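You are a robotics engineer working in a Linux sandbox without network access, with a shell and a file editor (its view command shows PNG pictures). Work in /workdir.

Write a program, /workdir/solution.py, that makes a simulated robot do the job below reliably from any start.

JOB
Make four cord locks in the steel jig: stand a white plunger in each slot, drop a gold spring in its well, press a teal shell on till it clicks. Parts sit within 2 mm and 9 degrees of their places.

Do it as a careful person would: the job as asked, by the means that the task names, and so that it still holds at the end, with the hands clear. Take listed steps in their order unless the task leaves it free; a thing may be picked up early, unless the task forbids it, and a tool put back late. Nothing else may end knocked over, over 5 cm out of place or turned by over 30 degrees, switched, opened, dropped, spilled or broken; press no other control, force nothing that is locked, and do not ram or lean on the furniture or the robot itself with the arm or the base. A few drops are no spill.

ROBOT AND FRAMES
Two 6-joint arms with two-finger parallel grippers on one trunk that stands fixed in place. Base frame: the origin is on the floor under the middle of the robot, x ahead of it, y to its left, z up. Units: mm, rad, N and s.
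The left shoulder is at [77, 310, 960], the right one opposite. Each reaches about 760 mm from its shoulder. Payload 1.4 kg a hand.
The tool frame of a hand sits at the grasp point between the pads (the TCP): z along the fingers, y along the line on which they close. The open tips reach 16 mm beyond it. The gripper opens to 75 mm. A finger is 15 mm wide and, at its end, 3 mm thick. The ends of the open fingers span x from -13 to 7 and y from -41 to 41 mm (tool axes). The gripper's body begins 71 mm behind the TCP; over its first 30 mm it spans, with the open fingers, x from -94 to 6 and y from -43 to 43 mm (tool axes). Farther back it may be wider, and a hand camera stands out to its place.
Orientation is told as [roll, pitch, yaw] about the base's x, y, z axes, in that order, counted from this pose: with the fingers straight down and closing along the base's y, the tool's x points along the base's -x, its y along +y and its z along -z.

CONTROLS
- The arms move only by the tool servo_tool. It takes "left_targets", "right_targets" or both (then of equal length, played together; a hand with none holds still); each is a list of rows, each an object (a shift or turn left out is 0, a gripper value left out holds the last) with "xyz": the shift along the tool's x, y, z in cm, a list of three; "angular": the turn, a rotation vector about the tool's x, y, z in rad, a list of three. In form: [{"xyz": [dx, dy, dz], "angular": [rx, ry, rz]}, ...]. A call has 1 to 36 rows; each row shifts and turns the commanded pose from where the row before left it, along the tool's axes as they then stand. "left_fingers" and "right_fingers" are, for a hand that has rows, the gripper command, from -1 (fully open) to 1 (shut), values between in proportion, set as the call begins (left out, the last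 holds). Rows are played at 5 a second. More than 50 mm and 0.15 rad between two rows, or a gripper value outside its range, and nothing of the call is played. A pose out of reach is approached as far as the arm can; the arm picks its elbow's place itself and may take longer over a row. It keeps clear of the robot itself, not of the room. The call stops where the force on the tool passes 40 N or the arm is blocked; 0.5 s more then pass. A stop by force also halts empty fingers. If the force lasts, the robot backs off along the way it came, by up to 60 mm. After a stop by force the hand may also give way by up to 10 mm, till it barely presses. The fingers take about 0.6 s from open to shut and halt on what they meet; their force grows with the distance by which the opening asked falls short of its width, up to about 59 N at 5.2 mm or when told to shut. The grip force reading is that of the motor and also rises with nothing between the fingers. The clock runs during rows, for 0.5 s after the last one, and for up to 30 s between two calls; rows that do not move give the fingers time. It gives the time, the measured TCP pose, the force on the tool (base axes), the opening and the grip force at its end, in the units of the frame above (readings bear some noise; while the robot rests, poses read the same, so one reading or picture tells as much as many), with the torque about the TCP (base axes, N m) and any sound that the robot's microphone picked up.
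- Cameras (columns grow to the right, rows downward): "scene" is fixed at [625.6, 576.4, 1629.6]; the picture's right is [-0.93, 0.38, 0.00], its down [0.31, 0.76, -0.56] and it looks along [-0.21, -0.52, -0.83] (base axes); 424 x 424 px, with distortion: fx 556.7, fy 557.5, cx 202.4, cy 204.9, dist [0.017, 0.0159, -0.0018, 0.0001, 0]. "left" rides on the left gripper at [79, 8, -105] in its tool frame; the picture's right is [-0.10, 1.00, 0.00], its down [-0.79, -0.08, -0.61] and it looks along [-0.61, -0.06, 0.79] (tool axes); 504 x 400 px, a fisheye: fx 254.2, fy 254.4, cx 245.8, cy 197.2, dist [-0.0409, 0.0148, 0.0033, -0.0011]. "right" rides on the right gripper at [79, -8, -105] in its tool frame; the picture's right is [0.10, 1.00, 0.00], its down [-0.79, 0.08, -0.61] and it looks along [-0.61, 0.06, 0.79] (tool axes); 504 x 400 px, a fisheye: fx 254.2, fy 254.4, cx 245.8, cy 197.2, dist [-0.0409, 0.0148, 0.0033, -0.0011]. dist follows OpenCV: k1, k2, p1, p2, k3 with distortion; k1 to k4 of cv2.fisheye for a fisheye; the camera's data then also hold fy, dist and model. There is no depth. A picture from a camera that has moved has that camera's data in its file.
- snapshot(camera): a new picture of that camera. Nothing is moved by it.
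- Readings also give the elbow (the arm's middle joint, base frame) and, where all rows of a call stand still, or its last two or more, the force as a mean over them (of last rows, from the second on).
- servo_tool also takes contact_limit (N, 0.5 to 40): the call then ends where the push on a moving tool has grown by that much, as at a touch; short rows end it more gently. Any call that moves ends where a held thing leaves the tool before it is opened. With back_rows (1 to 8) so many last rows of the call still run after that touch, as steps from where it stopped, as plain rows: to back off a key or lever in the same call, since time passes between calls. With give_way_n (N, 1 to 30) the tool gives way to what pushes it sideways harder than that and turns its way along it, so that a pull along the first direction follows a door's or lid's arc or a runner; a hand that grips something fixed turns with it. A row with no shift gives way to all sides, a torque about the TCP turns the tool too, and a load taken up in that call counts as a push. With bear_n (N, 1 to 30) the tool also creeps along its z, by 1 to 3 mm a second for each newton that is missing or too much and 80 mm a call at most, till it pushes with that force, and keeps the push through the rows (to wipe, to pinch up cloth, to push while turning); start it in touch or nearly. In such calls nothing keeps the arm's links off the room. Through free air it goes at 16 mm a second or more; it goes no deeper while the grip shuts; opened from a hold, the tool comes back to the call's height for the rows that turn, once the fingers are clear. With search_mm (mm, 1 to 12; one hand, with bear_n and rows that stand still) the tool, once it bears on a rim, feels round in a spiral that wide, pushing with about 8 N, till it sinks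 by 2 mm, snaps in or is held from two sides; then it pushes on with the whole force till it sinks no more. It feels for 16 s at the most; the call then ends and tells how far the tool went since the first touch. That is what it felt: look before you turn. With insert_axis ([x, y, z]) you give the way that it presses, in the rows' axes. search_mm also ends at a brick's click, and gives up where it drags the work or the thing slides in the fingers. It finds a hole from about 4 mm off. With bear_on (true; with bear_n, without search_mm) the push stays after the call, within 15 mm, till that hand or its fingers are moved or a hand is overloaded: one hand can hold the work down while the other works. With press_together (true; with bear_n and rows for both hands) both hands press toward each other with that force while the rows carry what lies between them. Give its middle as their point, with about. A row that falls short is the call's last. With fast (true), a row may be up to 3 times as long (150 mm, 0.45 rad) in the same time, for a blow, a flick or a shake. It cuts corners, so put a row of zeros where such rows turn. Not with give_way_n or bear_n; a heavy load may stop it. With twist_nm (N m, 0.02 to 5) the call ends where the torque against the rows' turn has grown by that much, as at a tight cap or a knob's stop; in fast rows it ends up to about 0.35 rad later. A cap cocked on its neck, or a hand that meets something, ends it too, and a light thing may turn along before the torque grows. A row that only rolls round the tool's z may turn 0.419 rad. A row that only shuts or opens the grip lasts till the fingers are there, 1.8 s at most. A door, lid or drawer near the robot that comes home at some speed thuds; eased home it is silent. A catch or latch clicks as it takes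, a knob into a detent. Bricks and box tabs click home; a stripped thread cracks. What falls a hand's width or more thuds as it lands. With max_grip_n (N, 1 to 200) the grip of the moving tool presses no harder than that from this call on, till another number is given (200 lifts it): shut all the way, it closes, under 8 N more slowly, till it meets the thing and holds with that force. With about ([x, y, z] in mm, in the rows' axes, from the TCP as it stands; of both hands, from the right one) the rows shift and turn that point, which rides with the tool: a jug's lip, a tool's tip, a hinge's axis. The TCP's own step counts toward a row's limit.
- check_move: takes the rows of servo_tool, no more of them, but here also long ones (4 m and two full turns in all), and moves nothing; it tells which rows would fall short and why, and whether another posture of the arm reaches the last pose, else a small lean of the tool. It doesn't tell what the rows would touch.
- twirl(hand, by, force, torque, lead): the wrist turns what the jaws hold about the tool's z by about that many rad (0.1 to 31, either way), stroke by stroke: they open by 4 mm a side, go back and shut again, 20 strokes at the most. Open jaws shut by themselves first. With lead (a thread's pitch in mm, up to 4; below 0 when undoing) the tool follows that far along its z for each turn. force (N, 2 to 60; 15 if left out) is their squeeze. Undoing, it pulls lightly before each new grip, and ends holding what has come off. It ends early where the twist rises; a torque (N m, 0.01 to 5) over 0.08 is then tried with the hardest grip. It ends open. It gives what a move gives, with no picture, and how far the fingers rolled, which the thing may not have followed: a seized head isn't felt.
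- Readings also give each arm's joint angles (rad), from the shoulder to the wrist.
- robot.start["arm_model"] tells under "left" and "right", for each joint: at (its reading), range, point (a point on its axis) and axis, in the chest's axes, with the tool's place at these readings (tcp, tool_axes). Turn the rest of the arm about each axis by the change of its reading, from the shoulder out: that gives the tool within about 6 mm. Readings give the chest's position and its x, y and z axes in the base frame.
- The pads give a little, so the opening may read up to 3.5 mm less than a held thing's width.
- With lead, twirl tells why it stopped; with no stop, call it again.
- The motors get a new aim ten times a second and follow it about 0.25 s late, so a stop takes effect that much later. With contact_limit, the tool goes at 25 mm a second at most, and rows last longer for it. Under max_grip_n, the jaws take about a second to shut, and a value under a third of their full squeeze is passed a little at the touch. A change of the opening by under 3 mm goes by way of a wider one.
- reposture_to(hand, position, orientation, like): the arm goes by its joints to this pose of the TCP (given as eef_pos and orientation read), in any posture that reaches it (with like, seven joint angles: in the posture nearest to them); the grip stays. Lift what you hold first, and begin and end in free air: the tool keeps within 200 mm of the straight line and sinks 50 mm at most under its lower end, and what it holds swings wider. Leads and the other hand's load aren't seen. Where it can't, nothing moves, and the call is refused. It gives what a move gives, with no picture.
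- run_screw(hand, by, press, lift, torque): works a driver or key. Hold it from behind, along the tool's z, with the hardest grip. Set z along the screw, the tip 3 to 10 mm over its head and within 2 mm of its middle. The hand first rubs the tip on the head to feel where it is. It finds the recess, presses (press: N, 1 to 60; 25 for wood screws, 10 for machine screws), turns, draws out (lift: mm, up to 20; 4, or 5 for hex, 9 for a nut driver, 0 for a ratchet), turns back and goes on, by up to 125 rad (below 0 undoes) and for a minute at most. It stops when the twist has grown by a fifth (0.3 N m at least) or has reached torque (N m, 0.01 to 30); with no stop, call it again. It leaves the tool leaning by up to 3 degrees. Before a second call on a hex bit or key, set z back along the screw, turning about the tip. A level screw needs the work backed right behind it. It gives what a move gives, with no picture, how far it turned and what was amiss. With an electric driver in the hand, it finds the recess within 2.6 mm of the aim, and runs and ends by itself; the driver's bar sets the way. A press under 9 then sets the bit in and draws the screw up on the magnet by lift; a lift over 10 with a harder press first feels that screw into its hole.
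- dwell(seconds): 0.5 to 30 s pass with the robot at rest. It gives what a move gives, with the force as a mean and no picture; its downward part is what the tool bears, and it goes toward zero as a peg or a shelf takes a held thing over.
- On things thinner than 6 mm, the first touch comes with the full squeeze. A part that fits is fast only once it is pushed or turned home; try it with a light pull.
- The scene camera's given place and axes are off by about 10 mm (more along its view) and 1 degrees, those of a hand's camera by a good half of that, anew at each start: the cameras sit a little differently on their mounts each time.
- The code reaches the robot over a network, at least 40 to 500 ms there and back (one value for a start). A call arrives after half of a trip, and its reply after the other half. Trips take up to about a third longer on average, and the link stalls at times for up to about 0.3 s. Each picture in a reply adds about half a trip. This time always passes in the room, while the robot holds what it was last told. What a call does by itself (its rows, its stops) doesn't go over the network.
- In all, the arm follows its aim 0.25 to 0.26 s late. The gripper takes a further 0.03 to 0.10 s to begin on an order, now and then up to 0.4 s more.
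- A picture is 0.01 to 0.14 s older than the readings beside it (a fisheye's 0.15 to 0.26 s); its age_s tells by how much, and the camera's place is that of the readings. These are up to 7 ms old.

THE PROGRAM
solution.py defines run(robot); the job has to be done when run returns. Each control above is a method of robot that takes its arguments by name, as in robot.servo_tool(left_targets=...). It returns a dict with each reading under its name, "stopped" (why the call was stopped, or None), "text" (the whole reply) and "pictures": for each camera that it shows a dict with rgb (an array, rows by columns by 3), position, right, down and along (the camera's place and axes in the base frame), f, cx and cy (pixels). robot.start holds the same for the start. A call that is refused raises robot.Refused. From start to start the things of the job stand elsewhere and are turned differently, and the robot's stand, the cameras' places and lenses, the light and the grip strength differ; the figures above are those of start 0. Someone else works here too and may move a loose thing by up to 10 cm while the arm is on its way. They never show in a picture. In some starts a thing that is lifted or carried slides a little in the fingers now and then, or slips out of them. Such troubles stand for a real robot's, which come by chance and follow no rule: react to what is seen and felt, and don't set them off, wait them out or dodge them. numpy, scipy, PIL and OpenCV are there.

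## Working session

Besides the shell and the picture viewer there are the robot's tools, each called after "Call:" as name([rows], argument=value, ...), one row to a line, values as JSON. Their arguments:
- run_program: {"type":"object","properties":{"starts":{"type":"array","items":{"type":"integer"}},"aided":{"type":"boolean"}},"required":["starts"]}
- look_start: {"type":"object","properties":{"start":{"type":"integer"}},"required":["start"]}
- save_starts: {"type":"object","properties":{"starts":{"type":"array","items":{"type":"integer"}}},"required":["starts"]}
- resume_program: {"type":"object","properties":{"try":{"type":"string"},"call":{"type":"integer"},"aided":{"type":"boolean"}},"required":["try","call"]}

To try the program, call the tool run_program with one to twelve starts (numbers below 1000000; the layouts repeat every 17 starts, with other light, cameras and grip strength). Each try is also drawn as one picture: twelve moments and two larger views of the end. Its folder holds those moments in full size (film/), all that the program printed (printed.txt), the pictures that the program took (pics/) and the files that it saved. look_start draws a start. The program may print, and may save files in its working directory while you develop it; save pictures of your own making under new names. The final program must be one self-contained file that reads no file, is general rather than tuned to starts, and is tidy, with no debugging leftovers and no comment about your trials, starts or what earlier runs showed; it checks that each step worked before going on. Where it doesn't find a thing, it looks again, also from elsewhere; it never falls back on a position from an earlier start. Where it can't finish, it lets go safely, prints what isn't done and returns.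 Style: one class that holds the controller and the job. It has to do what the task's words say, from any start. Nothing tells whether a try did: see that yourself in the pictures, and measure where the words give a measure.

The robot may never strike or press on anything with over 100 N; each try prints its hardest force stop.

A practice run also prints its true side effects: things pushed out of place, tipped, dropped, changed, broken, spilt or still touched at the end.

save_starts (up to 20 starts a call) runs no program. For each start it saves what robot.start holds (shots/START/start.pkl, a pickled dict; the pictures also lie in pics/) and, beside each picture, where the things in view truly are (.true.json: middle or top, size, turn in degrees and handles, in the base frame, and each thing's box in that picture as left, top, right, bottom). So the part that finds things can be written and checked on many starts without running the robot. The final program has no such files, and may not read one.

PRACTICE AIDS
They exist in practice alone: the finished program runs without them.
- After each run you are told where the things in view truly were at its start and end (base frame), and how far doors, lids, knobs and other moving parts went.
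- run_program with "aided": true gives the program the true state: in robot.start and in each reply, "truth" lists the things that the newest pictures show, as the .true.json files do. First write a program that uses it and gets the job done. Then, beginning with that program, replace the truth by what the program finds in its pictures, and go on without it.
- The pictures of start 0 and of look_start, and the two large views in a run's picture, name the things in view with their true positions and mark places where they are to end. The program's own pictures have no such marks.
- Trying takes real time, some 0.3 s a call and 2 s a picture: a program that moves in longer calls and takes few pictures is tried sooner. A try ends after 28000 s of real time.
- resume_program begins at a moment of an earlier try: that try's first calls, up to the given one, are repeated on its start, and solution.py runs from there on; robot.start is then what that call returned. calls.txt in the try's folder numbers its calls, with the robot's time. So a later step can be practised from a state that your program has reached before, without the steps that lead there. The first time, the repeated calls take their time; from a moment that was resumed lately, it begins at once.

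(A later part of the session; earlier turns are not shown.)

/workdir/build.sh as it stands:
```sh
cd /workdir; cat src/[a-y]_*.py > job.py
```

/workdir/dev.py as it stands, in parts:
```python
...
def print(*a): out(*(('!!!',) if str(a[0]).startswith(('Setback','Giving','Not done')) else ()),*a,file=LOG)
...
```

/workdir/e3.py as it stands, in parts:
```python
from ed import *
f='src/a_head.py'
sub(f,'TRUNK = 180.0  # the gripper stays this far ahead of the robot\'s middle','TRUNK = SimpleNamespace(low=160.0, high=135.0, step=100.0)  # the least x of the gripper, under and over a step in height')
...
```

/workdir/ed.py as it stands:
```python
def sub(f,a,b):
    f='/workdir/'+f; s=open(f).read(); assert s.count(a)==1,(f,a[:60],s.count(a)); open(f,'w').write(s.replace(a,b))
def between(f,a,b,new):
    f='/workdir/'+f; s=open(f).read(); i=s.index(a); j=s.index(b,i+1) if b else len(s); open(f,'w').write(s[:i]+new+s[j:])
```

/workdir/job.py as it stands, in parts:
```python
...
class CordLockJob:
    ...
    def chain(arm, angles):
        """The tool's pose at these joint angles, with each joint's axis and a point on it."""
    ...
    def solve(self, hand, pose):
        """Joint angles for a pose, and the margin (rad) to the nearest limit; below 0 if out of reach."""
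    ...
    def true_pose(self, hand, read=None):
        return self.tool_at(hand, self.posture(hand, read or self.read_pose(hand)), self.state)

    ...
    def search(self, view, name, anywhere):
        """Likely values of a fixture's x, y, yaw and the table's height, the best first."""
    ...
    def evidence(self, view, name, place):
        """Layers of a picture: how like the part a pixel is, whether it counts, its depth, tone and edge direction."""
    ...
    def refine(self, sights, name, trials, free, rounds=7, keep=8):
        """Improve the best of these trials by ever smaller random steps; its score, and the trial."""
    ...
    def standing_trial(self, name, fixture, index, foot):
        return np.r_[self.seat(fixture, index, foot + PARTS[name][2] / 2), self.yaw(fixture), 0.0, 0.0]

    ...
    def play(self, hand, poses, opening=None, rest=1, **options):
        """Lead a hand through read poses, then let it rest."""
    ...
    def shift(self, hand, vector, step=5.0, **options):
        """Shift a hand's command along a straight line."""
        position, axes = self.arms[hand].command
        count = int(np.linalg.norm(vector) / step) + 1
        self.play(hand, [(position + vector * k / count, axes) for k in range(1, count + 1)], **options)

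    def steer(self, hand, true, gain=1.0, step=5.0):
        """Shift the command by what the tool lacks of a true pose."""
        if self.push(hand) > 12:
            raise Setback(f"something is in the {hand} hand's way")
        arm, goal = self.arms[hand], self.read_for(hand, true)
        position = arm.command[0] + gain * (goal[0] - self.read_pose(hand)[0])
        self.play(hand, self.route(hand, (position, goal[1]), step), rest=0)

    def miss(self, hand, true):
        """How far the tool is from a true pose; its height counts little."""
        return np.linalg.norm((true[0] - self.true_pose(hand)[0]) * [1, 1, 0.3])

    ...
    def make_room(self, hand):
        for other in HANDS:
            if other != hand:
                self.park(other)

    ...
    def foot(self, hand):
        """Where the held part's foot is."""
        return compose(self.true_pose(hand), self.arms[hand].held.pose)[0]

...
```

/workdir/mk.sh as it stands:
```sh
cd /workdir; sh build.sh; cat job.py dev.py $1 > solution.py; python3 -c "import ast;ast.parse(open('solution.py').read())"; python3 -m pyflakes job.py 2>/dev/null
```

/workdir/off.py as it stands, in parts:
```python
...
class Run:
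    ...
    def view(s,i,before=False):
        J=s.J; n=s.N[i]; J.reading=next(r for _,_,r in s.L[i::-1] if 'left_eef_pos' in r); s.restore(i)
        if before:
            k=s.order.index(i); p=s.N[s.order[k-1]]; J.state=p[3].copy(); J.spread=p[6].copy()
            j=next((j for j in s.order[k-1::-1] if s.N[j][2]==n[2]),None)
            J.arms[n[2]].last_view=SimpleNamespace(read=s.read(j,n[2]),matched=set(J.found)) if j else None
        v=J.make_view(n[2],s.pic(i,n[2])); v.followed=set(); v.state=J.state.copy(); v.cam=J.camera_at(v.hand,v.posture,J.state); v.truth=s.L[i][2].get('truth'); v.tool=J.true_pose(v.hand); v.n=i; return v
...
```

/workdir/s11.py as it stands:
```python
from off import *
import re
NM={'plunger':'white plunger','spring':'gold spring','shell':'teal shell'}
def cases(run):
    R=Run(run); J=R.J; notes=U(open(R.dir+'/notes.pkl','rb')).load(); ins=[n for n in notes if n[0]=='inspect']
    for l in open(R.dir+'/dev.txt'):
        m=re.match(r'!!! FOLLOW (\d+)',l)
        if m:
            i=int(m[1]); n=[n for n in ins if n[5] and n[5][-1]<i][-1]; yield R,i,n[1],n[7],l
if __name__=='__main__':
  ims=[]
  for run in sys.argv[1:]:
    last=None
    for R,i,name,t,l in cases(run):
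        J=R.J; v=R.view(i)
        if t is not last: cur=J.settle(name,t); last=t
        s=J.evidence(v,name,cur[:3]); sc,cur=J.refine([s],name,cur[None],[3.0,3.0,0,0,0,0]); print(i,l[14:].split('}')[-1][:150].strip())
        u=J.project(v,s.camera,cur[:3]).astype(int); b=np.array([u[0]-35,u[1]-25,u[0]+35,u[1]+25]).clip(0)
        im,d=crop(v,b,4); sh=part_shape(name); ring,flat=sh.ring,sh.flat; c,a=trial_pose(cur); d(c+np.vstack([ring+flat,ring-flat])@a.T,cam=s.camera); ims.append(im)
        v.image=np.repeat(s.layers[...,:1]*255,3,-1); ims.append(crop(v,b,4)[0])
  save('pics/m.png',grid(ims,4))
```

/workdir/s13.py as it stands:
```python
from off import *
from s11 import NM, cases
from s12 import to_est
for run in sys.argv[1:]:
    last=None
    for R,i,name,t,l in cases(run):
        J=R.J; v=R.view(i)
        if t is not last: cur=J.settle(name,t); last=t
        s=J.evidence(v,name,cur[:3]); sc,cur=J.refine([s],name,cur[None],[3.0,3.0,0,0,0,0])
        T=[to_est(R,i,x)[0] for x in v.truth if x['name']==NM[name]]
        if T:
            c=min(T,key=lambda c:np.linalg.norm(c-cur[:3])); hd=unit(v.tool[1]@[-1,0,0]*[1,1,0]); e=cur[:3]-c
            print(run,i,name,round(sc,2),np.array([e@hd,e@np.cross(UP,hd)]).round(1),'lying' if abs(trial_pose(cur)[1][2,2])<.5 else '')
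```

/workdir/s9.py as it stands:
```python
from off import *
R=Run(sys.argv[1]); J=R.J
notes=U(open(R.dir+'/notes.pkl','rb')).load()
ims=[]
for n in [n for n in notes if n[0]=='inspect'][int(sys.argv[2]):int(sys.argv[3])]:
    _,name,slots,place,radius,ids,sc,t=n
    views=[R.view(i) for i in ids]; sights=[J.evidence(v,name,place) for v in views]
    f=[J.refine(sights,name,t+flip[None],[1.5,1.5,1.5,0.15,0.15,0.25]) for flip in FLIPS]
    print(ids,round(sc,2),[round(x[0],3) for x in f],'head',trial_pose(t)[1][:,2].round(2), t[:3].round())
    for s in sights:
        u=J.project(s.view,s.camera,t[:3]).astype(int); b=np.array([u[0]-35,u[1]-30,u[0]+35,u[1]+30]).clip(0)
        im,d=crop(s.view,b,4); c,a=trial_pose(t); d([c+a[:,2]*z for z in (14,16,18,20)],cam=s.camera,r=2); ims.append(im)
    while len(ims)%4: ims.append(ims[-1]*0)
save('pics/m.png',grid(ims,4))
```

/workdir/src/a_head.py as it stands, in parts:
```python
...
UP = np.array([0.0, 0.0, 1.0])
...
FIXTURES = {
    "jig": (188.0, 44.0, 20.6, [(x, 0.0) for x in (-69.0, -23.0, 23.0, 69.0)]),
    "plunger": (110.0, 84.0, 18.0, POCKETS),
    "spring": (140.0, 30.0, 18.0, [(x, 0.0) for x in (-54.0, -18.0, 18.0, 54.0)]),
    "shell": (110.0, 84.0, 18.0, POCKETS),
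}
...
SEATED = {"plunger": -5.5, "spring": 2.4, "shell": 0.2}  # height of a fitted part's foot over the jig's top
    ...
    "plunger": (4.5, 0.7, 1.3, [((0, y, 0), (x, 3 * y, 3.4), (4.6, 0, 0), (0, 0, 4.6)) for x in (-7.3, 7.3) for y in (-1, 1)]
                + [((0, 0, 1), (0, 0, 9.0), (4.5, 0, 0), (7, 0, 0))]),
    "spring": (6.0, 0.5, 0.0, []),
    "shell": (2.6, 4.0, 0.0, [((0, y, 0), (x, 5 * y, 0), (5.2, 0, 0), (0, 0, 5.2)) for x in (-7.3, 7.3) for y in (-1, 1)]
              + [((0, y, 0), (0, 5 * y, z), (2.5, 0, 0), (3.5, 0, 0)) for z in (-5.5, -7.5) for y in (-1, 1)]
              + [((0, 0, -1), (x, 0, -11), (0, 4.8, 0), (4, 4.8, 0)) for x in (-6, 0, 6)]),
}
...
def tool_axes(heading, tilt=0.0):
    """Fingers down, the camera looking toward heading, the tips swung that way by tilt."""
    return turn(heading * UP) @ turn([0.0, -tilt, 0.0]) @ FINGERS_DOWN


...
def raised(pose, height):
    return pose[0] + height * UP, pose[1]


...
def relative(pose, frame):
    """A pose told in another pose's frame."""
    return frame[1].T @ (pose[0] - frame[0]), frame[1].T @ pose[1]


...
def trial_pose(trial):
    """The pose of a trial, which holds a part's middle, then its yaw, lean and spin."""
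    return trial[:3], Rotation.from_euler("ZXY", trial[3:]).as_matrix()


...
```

```bash
cd /workdir; cp src_bak3/a_head.py src_bak3/e_z_loose.py src/; python3 - <<'EOF'
from ed import *
A='src/a_head.py'
sub(A,'''                + [((0, 0, 1), (0, 0, 9.0), (4.5, 0, 0), (7, 0, 0))]),''','''                + [((0, 0, 1), (x, y, 9.0), (5, 0, 0), (7, 0, 0)) for x in (-0.9, 0.9) for y in (-0.9, 0.9)]),''')
sub(A,'''              + [((0, 0, -1), (x, 0, -11)''','''              + [((0, y, 0), (0, 5 * y, z), (2.5, 0, 0), (3.5, 0, 0)) for z in (-5.5, -7.5) for y in (-1, 1)]
              + [((0, 0, -1), (x, 0, -11)''')
EOF
sed -i 's/sh=part_shape(name); ring,flat=sh.ring,sh.flat/ring,_,r,flat,_=part_shape(name)/' s11.py
sh build.sh; python3 s13.py 019_start51 019_start57 019_start65 017_start17 017_start31 | grep plunger | awk '{printf "%s %s %s %s %s %s %s | ", $2,$4,$5,$6,$7,$8,$9; if (NR%4==0) print ""}'; python3 s9.py 019_start51 0 11; cat s6.py s7.py
```

```text
67 2.31 [2.2 0.6]    | 69 2.38 [3.6 1.5]    | 290 1.87 [ 2.7 -1.9]   | 292 1.79 [ 2.4 -1.1]   | 
425 2.1 [2. 1.5]    | 427 1.51 [5. 0.2]    | 71 2.32 [0.4 1.3]    | 73 2.24 [0.5 2. ]   | 
282 2.31 [-0.9 -1.5]    | 284 2.32 [-0.8 -1.2]    | 71 2.29 [-0.7 -0.4]    | 73 2.38 [-1.7 -0.5]    | 
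72 2.38 [1.2 1.2]    | 74 2.4 [0.3 1.2]    | 108 1.69 [ 3.3 -0.8]   | 110 1.66 [ 3.4 -2.2]   | 
364 2.56 [-0.6 -0.1]    | 366 2.61 [-1.1 1. ]   | 409 2.07 [-1.2 -0.1] lying   | 411 2.06 [-0.8 -0.3] lying   | 
461 2.33 [1.3 1.2]    | 463 2.18 [1.6 0.7]    | 554 2.36 [2.7 1.5]    | 556 1.93 [3.7 1.4]    | 
659 2.38 [1.1 1.2]    | 661 2.4 [2.1 1.8]    | 68 2.14 [-1. 0.5]    | 70 2.2 [-0.8 0.4]    | 
588 2.18 [-0.6 1.3]    | 590 2.3 [-0.7 1.5]    | 697 2.02 [ 0.5 -0.3] lying  | 699 1.6 [ 0.5 -0.2] lying  | 
756 1.84 [-1.4 -0.3] lying   | 758 1.99 [-1.2 -1.1] lying   | 798 2.0 [-0.7 -0.9]    | 800 1.19 [ 1.1 -0.2]   | 
852 2.24 [-0.5 0.7]    | 854 1.51 [-0.8 1. ]   | 907 2.19 [ 0.3 -0.3]   | 909 1.97 [0.8 0.3]    | 
1147 2.13 [-0.1 0.8]    | 1149 2.32 [-0.4 0.8]    | 1200 2.16 [1.6 0.7]    | 1202 2.43 [1.6 0.9]    | 
1249 2.19 [ 1.1 -0.4]   | 1251 2.29 [ 1.1 -0.4]   | 1308 1.96 [0.2 0.9]    | 1310 2.18 [-0.5 0.9]    | 
1360 2.21 [0.3 0.4]    | 1362 2.37 [0.3 0.4]    | 1419 2.22 [-1.1 -0.7]    | 1421 2.31 [-1.3 -0.5]    | 
[50, 54, 58, 62] 1.88 [np.float64(2.255), np.float64(1.696)] head [0.04 0.1  0.99] [459.  12. 751.]
[273, 277, 281, 285] 1.95 [np.float64(2.295), np.float64(1.698)] head [ 0.02 -0.04  1.  ] [439.  21. 750.]
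[408, 412, 416, 420] 1.91 [np.float64(2.245), np.float64(1.739)] head [-0.05  0.03  1.  ] [468.  50. 750.]
from t30 import *
from multiprocessing import Pool
def cases(pat,kinds):
    out=[]
    for R in load(pat):
        for k,n in enumerate(R.notes):
            if n[0]=='inspect' and n[1] in kinds and len(n[5])>1: out.append((R.dir[5:],k))
    return out
C={}
def get(c):
    if c[0] not in C: C.clear(); C[c[0]]=next(load(c[0]))
    R=C[c[0]]; return R,R.notes[c[1]]
def unbooked(R,ids,name,place,radius):
    J=R.J; T={tuple(t['centre']):t for i in ids for t in R.L[i][2]['truth'] if t['name'].endswith(name) and t['name']!='cord lock shell'}
    known=[world(R,ids,J.fixture_pose(f)[0]+J.fixture_pose(f)[1]@c.mean(0)) for f in FIXTURES for k,c in J.standing(f) if k==name]
    w=world(R,ids,place)
    return [t for t in T.values() if all(np.linalg.norm(k-t['centre'])>7 for k in known) and np.abs((w-t['centre'])[:2]).max()<radius]
def one(c):
    R,(_,name,slots,place,radius,ids,sc0,t0)=get(c); J=R.J
    V=[R.view(i) for i in ids]; S=[J.evidence(v,name,place) for v in V]
    seeds=[t[:3] for _,_,t in J.homes(name,slots) if np.linalg.norm((t[:3]-place)[:2])<radius]
    sc,t=J.locate(S,name,seeds+J.candidates(S,name,place,radius)) if not hasattr(J,'in_place') else J.likeliest(S,name,slots,place,radius)
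    T=unbooked(R,ids,name,place,radius); hs=[]
    for f,i,h in J.homes(name,slots):
        if np.linalg.norm((h[:3]-place)[:2])<radius:
            occ=any(np.linalg.norm(world(R,ids,h[:3])-x['centre'])<6 for x in T)
            hs.append((f[:3],'FULL' if occ else 'e',round(J.refine(S,name,h[None],[0.8,0.8,0.4,0.03,0.08,0.03])[0],2)))
    if t is None: return (c,ids,name,sc0,0,'none',len(T),None,hs)
    w=world(R,ids,t[:3]); d=min([np.linalg.norm(w-x['centre']) for x in T],default=99)
    return (c,ids,name,sc0,sc,'HIT' if d<7 else 'miss' if T else 'neg',d,(w.round(),round(np.degrees(np.arccos(trial_pose(t)[1][2,2]))),[(x['centre'],x['tilt']) for x in T][:2]),hs)
if __name__=='__main__':
    import os; cv2.setNumThreads(1)
    cs=pickle.load(open(sys.argv[1],'rb')) if sys.argv[1].endswith('.pkl') else cases(sys.argv[1],sys.argv[2].split(','))
    with Pool(2) as p: res=p.map(one,cs,chunksize=max(1,len(cs)//8))
    pickle.dump(res,open('find.pkl','wb')); print(len(res))
import pickle,sys,numpy as np
res=pickle.load(open('find.pkl','rb'))
for name in ('plunger','spring','shell'):
    rs=[r for r in res if r[2]==name]
    if not rs: continue
    print('==',name)
    for k in ('HIT','miss','neg'): print(k,' '.join(f'{x:.2f}' for x in sorted((r[4] for r in rs if r[5]==k),reverse=k!='HIT')[:45]),len([r for r in rs if r[5]==k]))
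    for f in ('jig',name[:3]):
        for k in ('FULL','e'): print('home',f,k,' '.join(f'{x:.2f}' for x in sorted((h[2] for r in rs for h in r[8] if h[0]==f and h[1]==k),reverse=k=='e')[:25]))
    for r in sorted([r for r in rs if r[5] in('miss','neg')],key=lambda r:-r[4])[:int(sys.argv[1])]: print(r[0][0],r[1],f'{r[3]:.2f}>{r[4]:.2f}',r[5],r[7],r[8])
```

```bash
cd /workdir; python3 s7.py 0; cp find.pkl find_old.pkl; timeout 570 python3 s6.py cs_pl.pkl; python3 s7.py 6
```

```text
== plunger
HIT 0.73 0.74 0.78 0.80 0.83 0.83 0.84 0.88 0.89 0.89 0.92 0.94 0.94 0.95 0.95 0.96 0.96 0.97 0.97 0.98 0.99 0.99 1.02 1.04 1.06 1.06 1.08 1.09 1.11 1.11 1.11 1.12 1.12 1.12 1.13 1.13 1.13 1.13 1.14 1.14 1.14 1.14 1.14 1.14 1.16 92
miss 1.24 1.22 0.94 0.92 0.85 5
neg 1.29 1.14 1.04 1.02 0.96 0.94 0.91 0.90 0.89 0.87 0.86 0.85 0.84 0.83 0.83 0.83 0.81 0.81 0.78 0.77 0.77 0.75 0.74 0.74 0.73 0.67 0.67 0.65 0.65 0.63 0.63 0.63 0.62 0.61 0.60 0.60 0.59 0.59 0.55 0.55 0.54 0.54 0.54 0.53 0.50 47
home jig FULL 0.50 0.51 0.53 0.54 0.56 0.58 0.58 0.59 0.59 0.61 0.61 0.61 0.62 0.63 0.63 0.67 0.68 0.68 0.72 0.72 0.72 0.73 0.75 0.77 0.77
home jig e 0.85 0.73 0.72 0.58 0.55 0.52 0.45 0.44 0.43 0.43 0.42 0.42 0.41 0.41 0.41 0.40 0.40 0.40 0.40 0.39 0.39 0.38 0.38 0.38 0.38
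home plu FULL 1.54
home plu e 0.38 0.37 0.36 0.34 0.33 0.33 0.32 0.31 0.30 0.29 0.29 0.29 0.29 0.28 0.27 0.27 0.27 0.27 0.27 0.26 0.26 0.26 0.26 0.26 0.25
144
== plunger
HIT 1.30 1.33 1.37 1.37 1.38 1.38 1.39 1.41 1.43 1.45 1.45 1.45 1.49 1.49 1.51 1.52 1.52 1.52 1.53 1.54 1.55 1.55 1.55 1.56 1.57 1.57 1.59 1.59 1.59 1.59 1.59 1.60 1.60 1.61 1.63 1.63 1.63 1.63 1.64 1.65 1.65 1.66 1.66 1.68 1.75 84
miss 1.75 1.69 1.68 1.58 1.55 1.48 1.44 1.44 1.43 1.43 1.39 1.39 1.32 13
neg 1.57 1.54 1.53 1.51 1.48 1.48 1.47 1.47 1.47 1.46 1.45 1.44 1.44 1.42 1.42 1.39 1.38 1.37 1.34 1.33 1.31 1.30 1.28 1.26 1.24 1.23 1.16 1.15 1.15 1.14 1.13 1.13 1.10 1.08 1.01 0.95 0.93 0.87 0.83 0.83 0.77 0.76 0.74 0.65 0.65 46
home jig FULL 0.69 0.69 0.79 0.84 0.85 0.86 0.86 0.89 0.91 0.91 0.92 0.93 0.99 1.00 1.01 1.03 1.08 1.10 1.12 1.12 1.16 1.19 1.20 1.21 1.21
home jig e 0.77 0.72 0.67 0.64 0.62 0.62 0.58 0.58 0.57 0.57 0.53 0.53 0.52 0.45 0.44 0.44 0.44 0.43 0.43 0.43 0.42 0.42 0.42 0.42 0.41
home plu FULL 2.07
home plu e 0.51 0.45 0.45 0.41 0.40 0.40 0.39 0.39 0.37 0.36 0.35 0.35 0.35 0.35 0.32 0.30 0.30 0.29 0.28 0.27 0.24 0.22 0.21 0.21 0.19
017_start23 [962, 966] 1.33>1.75 miss (array([549., -81., 760.]), 3, [([639.0, -74.0, 765.0], 10), ([593.0, -77.0, 765.0], 0)]) [('jig', 'FULL', np.float64(1.63)), ('jig', 'FULL', np.float64(1.21))]
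017_start23 [437, 441] 1.31>1.69 miss (array([507., -85., 754.]), 34, [([639.0, -74.0, 765.0], 10), ([593.0, -77.0, 765.0], 0)]) [('jig', 'e', np.float64(0.77)), ('jig', 'e', np.float64(0.44)), ('jig', 'FULL', np.float64(1.62)), ('jig', 'FULL', np.float64(1.01))]
017_start23 [876, 880] 1.18>1.68 miss (array([551., -81., 764.]), 21, [([639.0, -74.0, 765.0], 10), ([593.0, -77.0, 765.0], 0)]) [('jig', 'FULL', np.float64(1.56)), ('jig', 'FULL', np.float64(1.28))]
017_start23 [259, 263] 1.13>1.58 miss (array([493., -86., 751.]), 16, [([593.0, -77.0, 765.0], 0)]) [('jig', 'e', np.float64(0.72)), ('jig', 'e', np.float64(0.53)), ('jig', 'FULL', np.float64(1.42)), ('jig', 'e', np.float64(-0.05))]
016_start18 [112, 116, 120, 124] 1.17>1.57 neg (array([324., 242., 749.]), 11, []) [('plu', 'e', np.float64(0.13)), ('plu', 'e', np.float64(0.24))]
017_start23 [585, 589] 1.30>1.55 miss (array([508., -83., 752.]), 25, [([547.0, -80.0, 765.0], 0), ([639.0, -74.0, 765.0], 10)]) [('jig', 'e', np.float64(0.58)), ('jig', 'FULL', np.float64(1.53)), ('jig', 'FULL', np.float64(1.08)), ('jig', 'FULL', np.float64(0.99))]
```

```bash
cd /workdir; cp find_old.pkl find.pkl; python3 - <<'EOF'
from ed import *
A='src/a_head.py'
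sub(A,'''                + [((0, 0, 1), (x, y, 9.0), (5, 0, 0), (7, 0, 0)) for x in (-0.9, 0.9) for y in (-0.9, 0.9)]),''','''                + [((0, 0, 1), (0, 0, 9.0), (4.5, 0, 0), (7, 0, 0))]),''')
EOF
sh build.sh; cat > s14.py <<'EOF'
from off import *
import re
out={'spring':[],'shell':[]}
for d in sorted(sum([glob.glob(f'runs/{a}*') for a in sys.argv[1:]],[])):
    R=Run(d[5:]); J=R.J; foot=None
    for l in open(d+'/dev.txt'):
        if l.startswith('PLAN'): slot=l.split(' slot ')[1].split()[0]
        if m:=re.search(r' jig .*foot \[(.*?)\]',l): foot=np.array(m[1].split(),float)
        if m:=re.match(r'SEEN (spring|shell) (\d+) (\S+)',l):
            name,i=m[1],int(m[2]); v=R.view(i); k=int(slot); t=J.standing_trial(name,'jig',k,SEATED[name]); s=J.evidence(v,name,t[:3])
            sc,u=J.refine([s],name,t[None],[0.8,0.8,0.4,0.03,0.08,0.03]); off=relative(trial_pose(u),trial_pose(t))[0]
            out[name].append((round(sc,2),round(np.linalg.norm(off[:2]),1),tuple((foot[:2]-FIXTURES['jig'][3][k]).round(1).tolist()),d[14:],i))
for n,o in out.items():
    print(n,len(o)); print(' score',[float(x[0]) for x in sorted(o)[:12]]); print(' off',[(float(x[1]),x[3],x[4]) for x in sorted(o,key=lambda x:-x[1])[:8]])
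    print(' along',[x[2] for x in sorted(o,key=lambda x:-abs(x[2][0]))[:8]]); print(' across',[x[2] for x in sorted(o,key=lambda x:-abs(x[2][1]))[:10]])
EOF
python3 s14.py 019 017
```

```text
Traceback (most recent call last):
  File "/workdir/s14.py", line 5, in <module>
    R=Run(d[5:]); J=R.J; foot=None
  File "/workdir/off.py", line 17, in __init__
    s.dir=sorted(glob.glob(f'runs/{name}')+glob.glob(f'runs/{name}_*'))[0]; s.L=pickle.load(open(s.dir+'/log.pkl','rb')); s.N={}; s.order=[]
                                                                                            ~~~~^^^^^^^^^^^^^^^^^^^^^^^
FileNotFoundError: [Errno 2] No such file or directory: 'runs/017_start47/log.pkl'
```

```bash
cd /workdir; python3 s14.py 019 017_start17 017_start23 017_start31 017_start44 017_start49 017_start55
```

```text
spring 48
 score [0.11, 0.26, 0.32, 0.39, 0.42, 0.5, 0.5, 0.54, 0.56, 0.64, 0.7, 0.71]
 off [(5.0, '64', 398), (2.4, '57', 551), (2.0, '52', 331), (1.9, '51', 826), (1.9, '61', 218), (1.9, '65', 310), (1.8, '52', 298), (1.5, '51', 698)]
 along [(1.3, -0.0), (-1.2, -0.1), (1.1, 0.7), (1.1, 8.8), (1.0, 0.2), (1.0, 0.0), (-1.0, 0.0), (0.9, 0.7)]
 across [(1.1, 8.8), (0.2, -8.7), (0.4, -3.6), (0.4, 1.5), (0.0, -1.4), (0.6, -1.3), (-0.4, -0.8), (1.1, 0.7), (-0.8, 0.7), (0.2, -0.7)]
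shell 45
 score [0.85, 0.93, 1.03, 1.11, 1.12, 1.12, 1.13, 1.16, 1.18, 1.18, 1.19, 1.19]
 off [(2.5, '51', 926), (2.3, '49', 1556), (2.3, '65', 742), (2.3, '72', 433), (2.2, '17', 1009), (2.0, '64', 445), (2.0, '65', 682), (1.8, '51', 1029)]
 along [(-1.2, -0.2), (0.9, 0.3), (-0.8, 0.1), (0.7, -0.0), (-0.7, -0.1), (-0.6, -0.4), (0.6, 0.2), (0.6, 0.1)]
 across [(0.2, -1.1), (-0.1, 0.8), (-0.0, -0.7), (-0.1, -0.6), (-0.1, -0.5), (-0.4, -0.5), (0.5, 0.5), (-0.2, 0.5), (0.3, 0.5), (0.2, 0.5)]
```

```bash
cd /workdir; cat > x9.py <<'EOF'
def go(J,r):
    rng=np.random.default_rng(int(abs(r.start['left_eef_pos'][0])*10)); res=[]
    P=[('left',(256,310,870),-0.2,0.17),('left',(365,40,870),-0.8,0.17),('left',(490,-70,860),-0.72,0.61),('right',(630,-80,860),0.07,0.61),('right',(415,-10,870),0.9,0.17),('right',(480,-170,870),-1.5,0.26)]
    def err(h,T): return T[0]-J.true_pose(h)[0]
    def wrist(h,T,gain,down=0.0):
        a=J.arms[h]; e=gain*err(h,T)*[1,1,0]; q=J.solve(h,a.command)[0]; (tcp,ax),axes,pts=J.chain(a,q)
        Jm=np.cross(axes[3:5],tcp-pts[3:5]).T; dq=np.linalg.lstsq(Jm[:2],e[:2],rcond=None)[0]; q2=q.copy(); q2[3:5]+=dq
        p2,ax2=J.chain(a,q2)[0]
        J.play(h,[(a.command[0]+p2-tcp-down*UP,ax2@ax.T@a.command[1])],rest=0)
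    def cart(h,T,gain,down=0.0):
        J.shift(h,gain*err(h,T)*[1,1,0]-down*UP,rest=0)
    for k,(h,p,hd,tl) in enumerate(P):
        J.make_room(h)
        for rep in range(2):
          for var in rng.permutation(list('ABCDEF')):
            T=np.array(p,float)+rng.uniform(-4,4,3),tool_axes(hd,tl)
            J.go(h,raised(T,50)); J.go(h,raised(T,20)); n0=len(r.log); J.steer(h,raised(T,10)); tr=[]
            def note(): tr.append(-err(h,T))
            if var in 'AB':
                J.steer(h,raised(T,3))
                for _ in range(8):
                    if var=='A':
                        if J.miss(h,raised(T,3))>0.45: J.steer(h,raised(T,3),gain=0.7)
                    elif np.linalg.norm(err(h,T)[:2])>0.45: wrist(h,T,0.7)
            note()
            for _ in range(14):
                if tr[-1][2]<0: break
                if var in 'AB': J.shift(h,-2*UP,rest=0)
                elif var=='C': cart(h,T,0.6,1.5)
                elif var=='D': wrist(h,T,0.6,1.5)
                elif var=='E': cart(h,T,0.8,2.5)
                elif var=='F': wrist(h,T,0.8,2.5)
                note()
            res.append((k,var,len(r.log)-n0,np.array(tr)))
    pickle.dump(res,open('res.pkl','wb'))
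EOF
sh mk.sh x9.py
```

```text
(no output)
```

Call:
run_program(starts=[1,2,3,4,5], aided=true)

```text
start 1: the program ran to its end; ended at 330 s after 299 calls; force stops 0; side effects: none; picture: runs/020_start1/film.png
truly, at the start (base frame, mm): steel jig middle [415.0, 40.0, 750.0], turned -90.0 degrees; white plunger middle [277.0, 245.0, 762.0], turned -84.0 degrees; white plunger middle [283.0, 186.0, 762.0], turned -84.0 degrees; white plunger middle [324.0, 251.0, 762.0], turned -84.0 degrees; white plunger middle [331.0, 191.0, 762.0], turned -84.0 degrees; teal shell middle [447.0, -119.0, 763.0], turned -93.0 degrees; teal shell middle [444.0, -179.0, 763.0], turned -93.0 degrees; teal shell middle [495.0, -122.0, 763.0], turned -93.0 degrees; teal shell middle [492.0, -182.0, 763.0], turned -93.0 degrees; plunger holder middle [304.0, 218.0, 749.0], turned -84.0 degrees; finished teal lock middle [295.0, -120.0, 746.0], turned -78.0 degrees; spring holder middle [361.0, 9.0, 749.0], turned -89.0 degrees; lid middle [560.0, 100.0, 799.0], turned 98.0 degrees; shell holder middle [470.0, -150.0, 749.0], turned -93.0 degrees; lidded box for finished locks middle [560.0, 100.0, 770.0], turned 98.0 degrees; ink pad middle [620.0, -200.0, 748.0], turned 90.0 degrees
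truly, at the end (base frame, mm): steel jig middle [415.0, 40.0, 750.0], turned -90.0 degrees; white plunger middle [277.0, 245.0, 762.0], turned -84.0 degrees; white plunger middle [283.0, 186.0, 762.0], turned -84.0 degrees; white plunger middle [324.0, 251.0, 762.0], turned -84.0 degrees; white plunger middle [331.0, 191.0, 762.0], turned -84.0 degrees; teal shell middle [447.0, -119.0, 763.0], turned -93.0 degrees; teal shell middle [444.0, -179.0, 763.0], turned -93.0 degrees; teal shell middle [495.0, -122.0, 763.0], turned -93.0 degrees; teal shell middle [492.0, -182.0, 763.0], turned -93.0 degrees; narrow yellow prong middle [268.0, 613.0, 745.0], turned -94.0 degrees; plunger holder middle [304.0, 218.0, 749.0], turned -84.0 degrees; finished teal lock middle [295.0, -120.0, 746.0], turned -78.0 degrees; shell holder middle [470.0, -150.0, 749.0], turned -93.0 degrees
END stages [0, 0, 0, 0] calls 300

start 2: the program ran to its end; ended at 372 s after 309 calls; force stops 0; side effects: none; picture: runs/020_start2/film.png
truly, at the start (base frame, mm): steel jig middle [415.0, -10.0, 750.0], turned -90.0 degrees; white plunger middle [352.0, 188.0, 762.0], turned -85.0 degrees; white plunger middle [358.0, 129.0, 762.0], turned -85.0 degrees; white plunger middle [400.0, 193.0, 762.0], turned -85.0 degrees; white plunger middle [406.0, 133.0, 762.0], turned -85.0 degrees; teal shell middle [405.0, -207.0, 763.0], turned -73.0 degrees; teal shell middle [423.0, -265.0, 763.0], turned -73.0 degrees; teal shell middle [451.0, -193.0, 763.0], turned -73.0 degrees; teal shell middle [469.0, -251.0, 763.0], turned -73.0 degrees; finished teal lock middle [295.0, -170.0, 746.0], turned -78.0 degrees; plunger holder middle [379.0, 161.0, 749.0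], turned -85.0 degrees; spring holder middle [328.0, 15.0, 749.0], turned -64.0 degrees; shell holder middle [437.0, -229.0, 749.0], turned -73.0 degrees; lid middle [560.0, 50.0, 799.0], turned 98.0 degrees; lidded box for finished locks middle [560.0, 50.0, 770.0], turned 98.0 degrees; ink pad middle [620.0, -250.0, 748.0], turned 90.0 degrees
truly, at the end (base frame, mm): steel jig middle [415.0, -10.0, 750.0], turned -90.0 degrees; white plunger middle [352.0, 188.0, 762.0], turned -85.0 degrees; white plunger middle [358.0, 129.0, 762.0], turned -85.0 degrees; white plunger middle [400.0, 193.0, 762.0], turned -85.0 degrees; white plunger middle [406.0, 133.0, 762.0], turned -85.0 degrees; teal shell middle [405.0, -207.0, 763.0], turned -73.0 degrees; teal shell middle [423.0, -265.0, 763.0], turned -73.0 degrees; teal shell middle [451.0, -193.0, 763.0], turned -73.0 degrees; teal shell middle [469.0, -251.0, 763.0], turned -73.0 degrees; narrow yellow prong middle [268.0, 563.0, 745.0], turned -94.0 degrees; shell holder middle [437.0, -229.0, 749.0], turned -73.0 degrees; finished teal lock middle [295.0, -170.0, 746.0], turned -78.0 degrees; plunger holder middle [379.0, 161.0, 749.0], turned -85.0 degrees
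END stages [0, 0, 0, 0] calls 310

start 3: the program ran to its end; ended at 353 s after 295 calls; force stops 0; side effects: none; picture: runs/020_start3/film.png
truly, at the start (base frame, mm): steel jig middle [365.0, 40.0, 750.0], turned -90.0 degrees; white plunger middle [283.0, 287.0, 762.0], turned -110.0 degrees; white plunger middle [262.0, 231.0, 762.0], turned -110.0 degrees; white plunger middle [328.0, 270.0, 762.0], turned -110.0 degrees; white plunger middle [307.0, 214.0, 762.0], turned -110.0 degrees; teal shell middle [367.0, -103.0, 763.0], turned -97.0 degrees; teal shell middle [360.0, -162.0, 763.0], turned -97.0 degrees; teal shell middle [415.0, -108.0, 763.0], turned -97.0 degrees; teal shell middle [408.0, -168.0, 763.0], turned -97.0 degrees; spring holder middle [306.0, -68.0, 749.0], turned -92.0 degrees; plunger holder middle [295.0, 251.0, 749.0], turned -110.0 degrees; finished teal lock middle [245.0, -120.0, 746.0], turned -78.0 degrees; shell holder middle [388.0, -135.0, 749.0], turned -97.0 degrees; lid middle [510.0, 100.0, 799.0], turned 98.0 degrees; lidded box for finished locks middle [510.0, 100.0, 770.0], turned 98.0 degrees; ink pad middle [570.0, -200.0, 748.0], turned 90.0 degrees
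truly, at the end (base frame, mm): steel jig middle [365.0, 40.0, 750.0], turned -90.0 degrees; white plunger middle [283.0, 287.0, 762.0], turned -110.0 degrees; white plunger middle [262.0, 231.0, 762.0], turned -110.0 degrees; white plunger middle [328.0, 270.0, 762.0], turned -110.0 degrees; white plunger middle [307.0, 214.0, 762.0], turned -110.0 degrees; teal shell middle [367.0, -103.0, 763.0], turned -97.0 degrees; teal shell middle [360.0, -162.0, 763.0], turned -97.0 degrees; teal shell middle [415.0, -108.0, 763.0], turned -97.0 degrees; teal shell middle [408.0, -168.0, 763.0], turned -97.0 degrees; narrow yellow prong middle [218.0, 613.0, 745.0], turned -94.0 degrees; plunger holder middle [295.0, 251.0, 749.0], turned -110.0 degrees; finished teal lock middle [245.0, -120.0, 746.0], turned -78.0 degrees; clear bag of shells middle [597.0, 408.0, 752.0]; shell holder middle [388.0, -135.0, 749.0], turned -97.0 degrees
END stages [0, 0, 0, 0] calls 296

start 4: the program ran to its end; ended at 382 s after 309 calls; force stops 0; side effects: none; picture: runs/020_start4/film.png
truly, at the start (base frame, mm): steel jig middle [248.0, 255.0, 750.0], turned -88.0 degrees; white plunger middle [346.0, 287.0, 762.0], turned -89.0 degrees; white plunger middle [347.0, 227.0, 762.0], turned -89.0 degrees; white plunger middle [394.0, 288.0, 762.0], turned -89.0 degrees; white plunger middle [395.0, 228.0, 762.0], turned -89.0 degrees; teal shell middle [365.0, -39.0, 763.0], turned -79.0 degrees; teal shell middle [377.0, -98.0, 763.0], turned -79.0 degrees; teal shell middle [412.0, -30.0, 763.0], turned -79.0 degrees; teal shell middle [424.0, -89.0, 763.0], turned -79.0 degrees; plunger holder middle [370.0, 258.0, 749.0], turned -89.0 degrees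; finished teal lock middle [245.0, -120.0, 746.0], turned -78.0 degrees; shell holder middle [395.0, -64.0, 749.0], turned -79.0 degrees; spring holder middle [325.0, 114.0, 749.0], turned -92.0 degrees; lid middle [510.0, 100.0, 799.0], turned 98.0 degrees; lidded box for finished locks middle [510.0, 100.0, 770.0], turned 98.0 degrees; clear bag of shells middle [597.0, 408.0, 752.0]
truly, at the end (base frame, mm): steel jig middle [248.0, 255.0, 750.0], turned -88.0 degrees; white plunger middle [346.0, 287.0, 762.0], turned -89.0 degrees; white plunger middle [347.0, 227.0, 762.0], turned -89.0 degrees; white plunger middle [394.0, 288.0, 762.0], turned -89.0 degrees; white plunger middle [395.0, 228.0, 762.0], turned -89.0 degrees; teal shell middle [365.0, -39.0, 763.0], turned -79.0 degrees; teal shell middle [377.0, -98.0, 763.0], turned -79.0 degrees; teal shell middle [412.0, -30.0, 763.0], turned -79.0 degrees; teal shell middle [424.0, -89.0, 763.0], turned -79.0 degrees; narrow yellow prong middle [218.0, 613.0, 745.0], turned -94.0 degrees; plunger holder middle [370.0, 258.0, 749.0], turned -89.0 degrees; clear bag of shells middle [597.0, 408.0, 752.0]; finished teal lock middle [245.0, -120.0, 746.0], turned -78.0 degrees; spring holder middle [325.0, 114.0, 749.0], turned -92.0 degrees
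END stages [0, 0, 0, 0] calls 310

start 5: the program ran to its end; ended at 375 s after 309 calls; force stops 0; side effects: none; picture: runs/020_start5/film.png
truly, at the start (base frame, mm): steel jig middle [494.0, 48.0, 750.0], turned -81.0 degrees; white plunger middle [355.0, 243.0, 762.0], turned -88.0 degrees; white plunger middle [357.0, 183.0, 762.0], turned -88.0 degrees; white plunger middle [402.0, 245.0, 762.0], turned -88.0 degrees; white plunger middle [405.0, 185.0, 762.0], turned -88.0 degrees; teal shell middle [499.0, -145.0, 763.0], turned -56.0 degrees; teal shell middle [532.0, -195.0, 763.0], turned -56.0 degrees; teal shell middle [538.0, -118.0, 763.0], turned -56.0 degrees; teal shell middle [572.0, -167.0, 763.0], turned -56.0 degrees; plunger holder middle [380.0, 214.0, 749.0], turned -88.0 degrees; spring holder middle [411.0, 71.0, 749.0], turned -105.0 degrees; finished teal lock middle [395.0, -120.0, 746.0], turned -78.0 degrees; lid middle [660.0, 100.0, 799.0], turned 98.0 degrees; lidded box for finished locks middle [660.0, 100.0, 770.0], turned 98.0 degrees; shell holder middle [535.0, -156.0, 749.0], turned -56.0 degrees
truly, at the end (base frame, mm): steel jig middle [494.0, 48.0, 750.0], turned -81.0 degrees; white plunger middle [355.0, 243.0, 762.0], turned -88.0 degrees; white plunger middle [357.0, 183.0, 762.0], turned -88.0 degrees; white plunger middle [402.0, 245.0, 762.0], turned -88.0 degrees; white plunger middle [405.0, 185.0, 762.0], turned -88.0 degrees; teal shell middle [499.0, -145.0, 763.0], turned -56.0 degrees; teal shell middle [532.0, -195.0, 763.0], turned -56.0 degrees; teal shell middle [538.0, -118.0, 763.0], turned -56.0 degrees; teal shell middle [572.0, -167.0, 763.0], turned -56.0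 degrees; narrow yellow prong middle [367.0, 613.0, 745.0], turned -94.0 degrees; plunger holder middle [380.0, 214.0, 749.0], turned -88.0 degrees; finished teal lock middle [395.0, -120.0, 746.0], turned -78.0 degrees
END stages [0, 0, 0, 0] calls 310
```

```bash
cd /workdir; ls; cat x9.py; wc -l src/*
```

```text
build.sh
cs_pl.pkl
dev.py
drops.py
e1.py
e2.py
e3.py
ed.py
errs.py
ev.py
ev2.py
find.pkl
find_old.pkl
job.py
kin.py
lay.py
lay2.py
lay3.py
match.pkl
mk.sh
mont.py
o1.py
o2.py
o3.py
o_a.txt
o_b.txt
off.py
pics
reach.py
runs
s1.py
s10.py
s11.py
s12.py
s13.py
s14.py
s2.py
s3.py
s4.py
s5.py
s6.py
s7.py
s8.py
s9.py
shots
solution.py
src
src_bak1
src_bak2
src_bak3
start0
t1.py
t10.py
t11.py
t12.py
t13.py
t14.py
t15.py
t16.py
t17.py
t18.py
t19.py
t2.py
t20.py
t21.py
t22.py
t23.py
t24.py
t25.py
t26.py
t27.py
t28.py
t29.py
t3.py
t30.py
t31.py
t4.py
t5.py
t6.py
t7.py
t8.py
t9.py
v1.py
v2.py
v3.py
v4.py
vis.py
x1.py
x2.py
x3.py
x4.py
x5.py
x6.py
x7.py
x8.py
x9.py
xbase.py
xcommon.py
def go(J,r):
    rng=np.random.default_rng(int(abs(r.start['left_eef_pos'][0])*10)); res=[]
    P=[('left',(256,310,870),-0.2,0.17),('left',(365,40,870),-0.8,0.17),('left',(490,-70,860),-0.72,0.61),('right',(630,-80,860),0.07,0.61),('right',(415,-10,870),0.9,0.17),('right',(480,-170,870),-1.5,0.26)]
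    def err(h,T): return T[0]-J.true_pose(h)[0]
    def wrist(h,T,gain,down=0.0):
        a=J.arms[h]; e=gain*err(h,T)*[1,1,0]; q=J.solve(h,a.command)[0]; (tcp,ax),axes,pts=J.chain(a,q)
        Jm=np.cross(axes[3:5],tcp-pts[3:5]).T; dq=np.linalg.lstsq(Jm[:2],e[:2],rcond=None)[0]; q2=q.copy(); q2[3:5]+=dq
        p2,ax2=J.chain(a,q2)[0]
        J.play(h,[(a.command[0]+p2-tcp-down*UP,ax2@ax.T@a.command[1])],rest=0)
    def cart(h,T,gain,down=0.0):
        J.shift(h,gain*err(h,T)*[1,1,0]-down*UP,rest=0)
    for k,(h,p,hd,tl) in enumerate(P):
        J.make_room(h)
        for rep in range(2):
          for var in rng.permutation(list('ABCDEF')):
            T=np.array(p,float)+rng.uniform(-4,4,3),tool_axes(hd,tl)
            J.go(h,raised(T,50)); J.go(h,raised(T,20)); n0=len(r.log); J.steer(h,raised(T,10)); tr=[]
            def note(): tr.append(-err(h,T))
            if var in 'AB':
                J.steer(h,raised(T,3))
                for _ in range(8):
                    if var=='A':
                        if J.miss(h,raised(T,3))>0.45: J.steer(h,raised(T,3),gain=0.7)
                    elif np.linalg.norm(err(h,T)[:2])>0.45: wrist(h,T,0.7)
            note()
            for _ in range(14):
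                if tr[-1][2]<0: break
                if var in 'AB': J.shift(h,-2*UP,rest=0)
                elif var=='C': cart(h,T,0.6,1.5)
                elif var=='D': wrist(h,T,0.6,1.5)
                elif var=='E': cart(h,T,0.8,2.5)
                elif var=='F': wrist(h,T,0.8,2.5)
                note()
            res.append((k,var,len(r.log)-n0,np.array(tr)))
    pickle.dump(res,open('res.pkl','wb'))
  234 src/a_head.py
  117 src/b_core.py
  125 src/c_vision.py
  107 src/d_filter.py
  114 src/e_search.py
  217 src/e_z_loose.py
  116 src/f_motion.py
  124 src/g_plan.py
  377 src/h_steps.py
 1531 total
```

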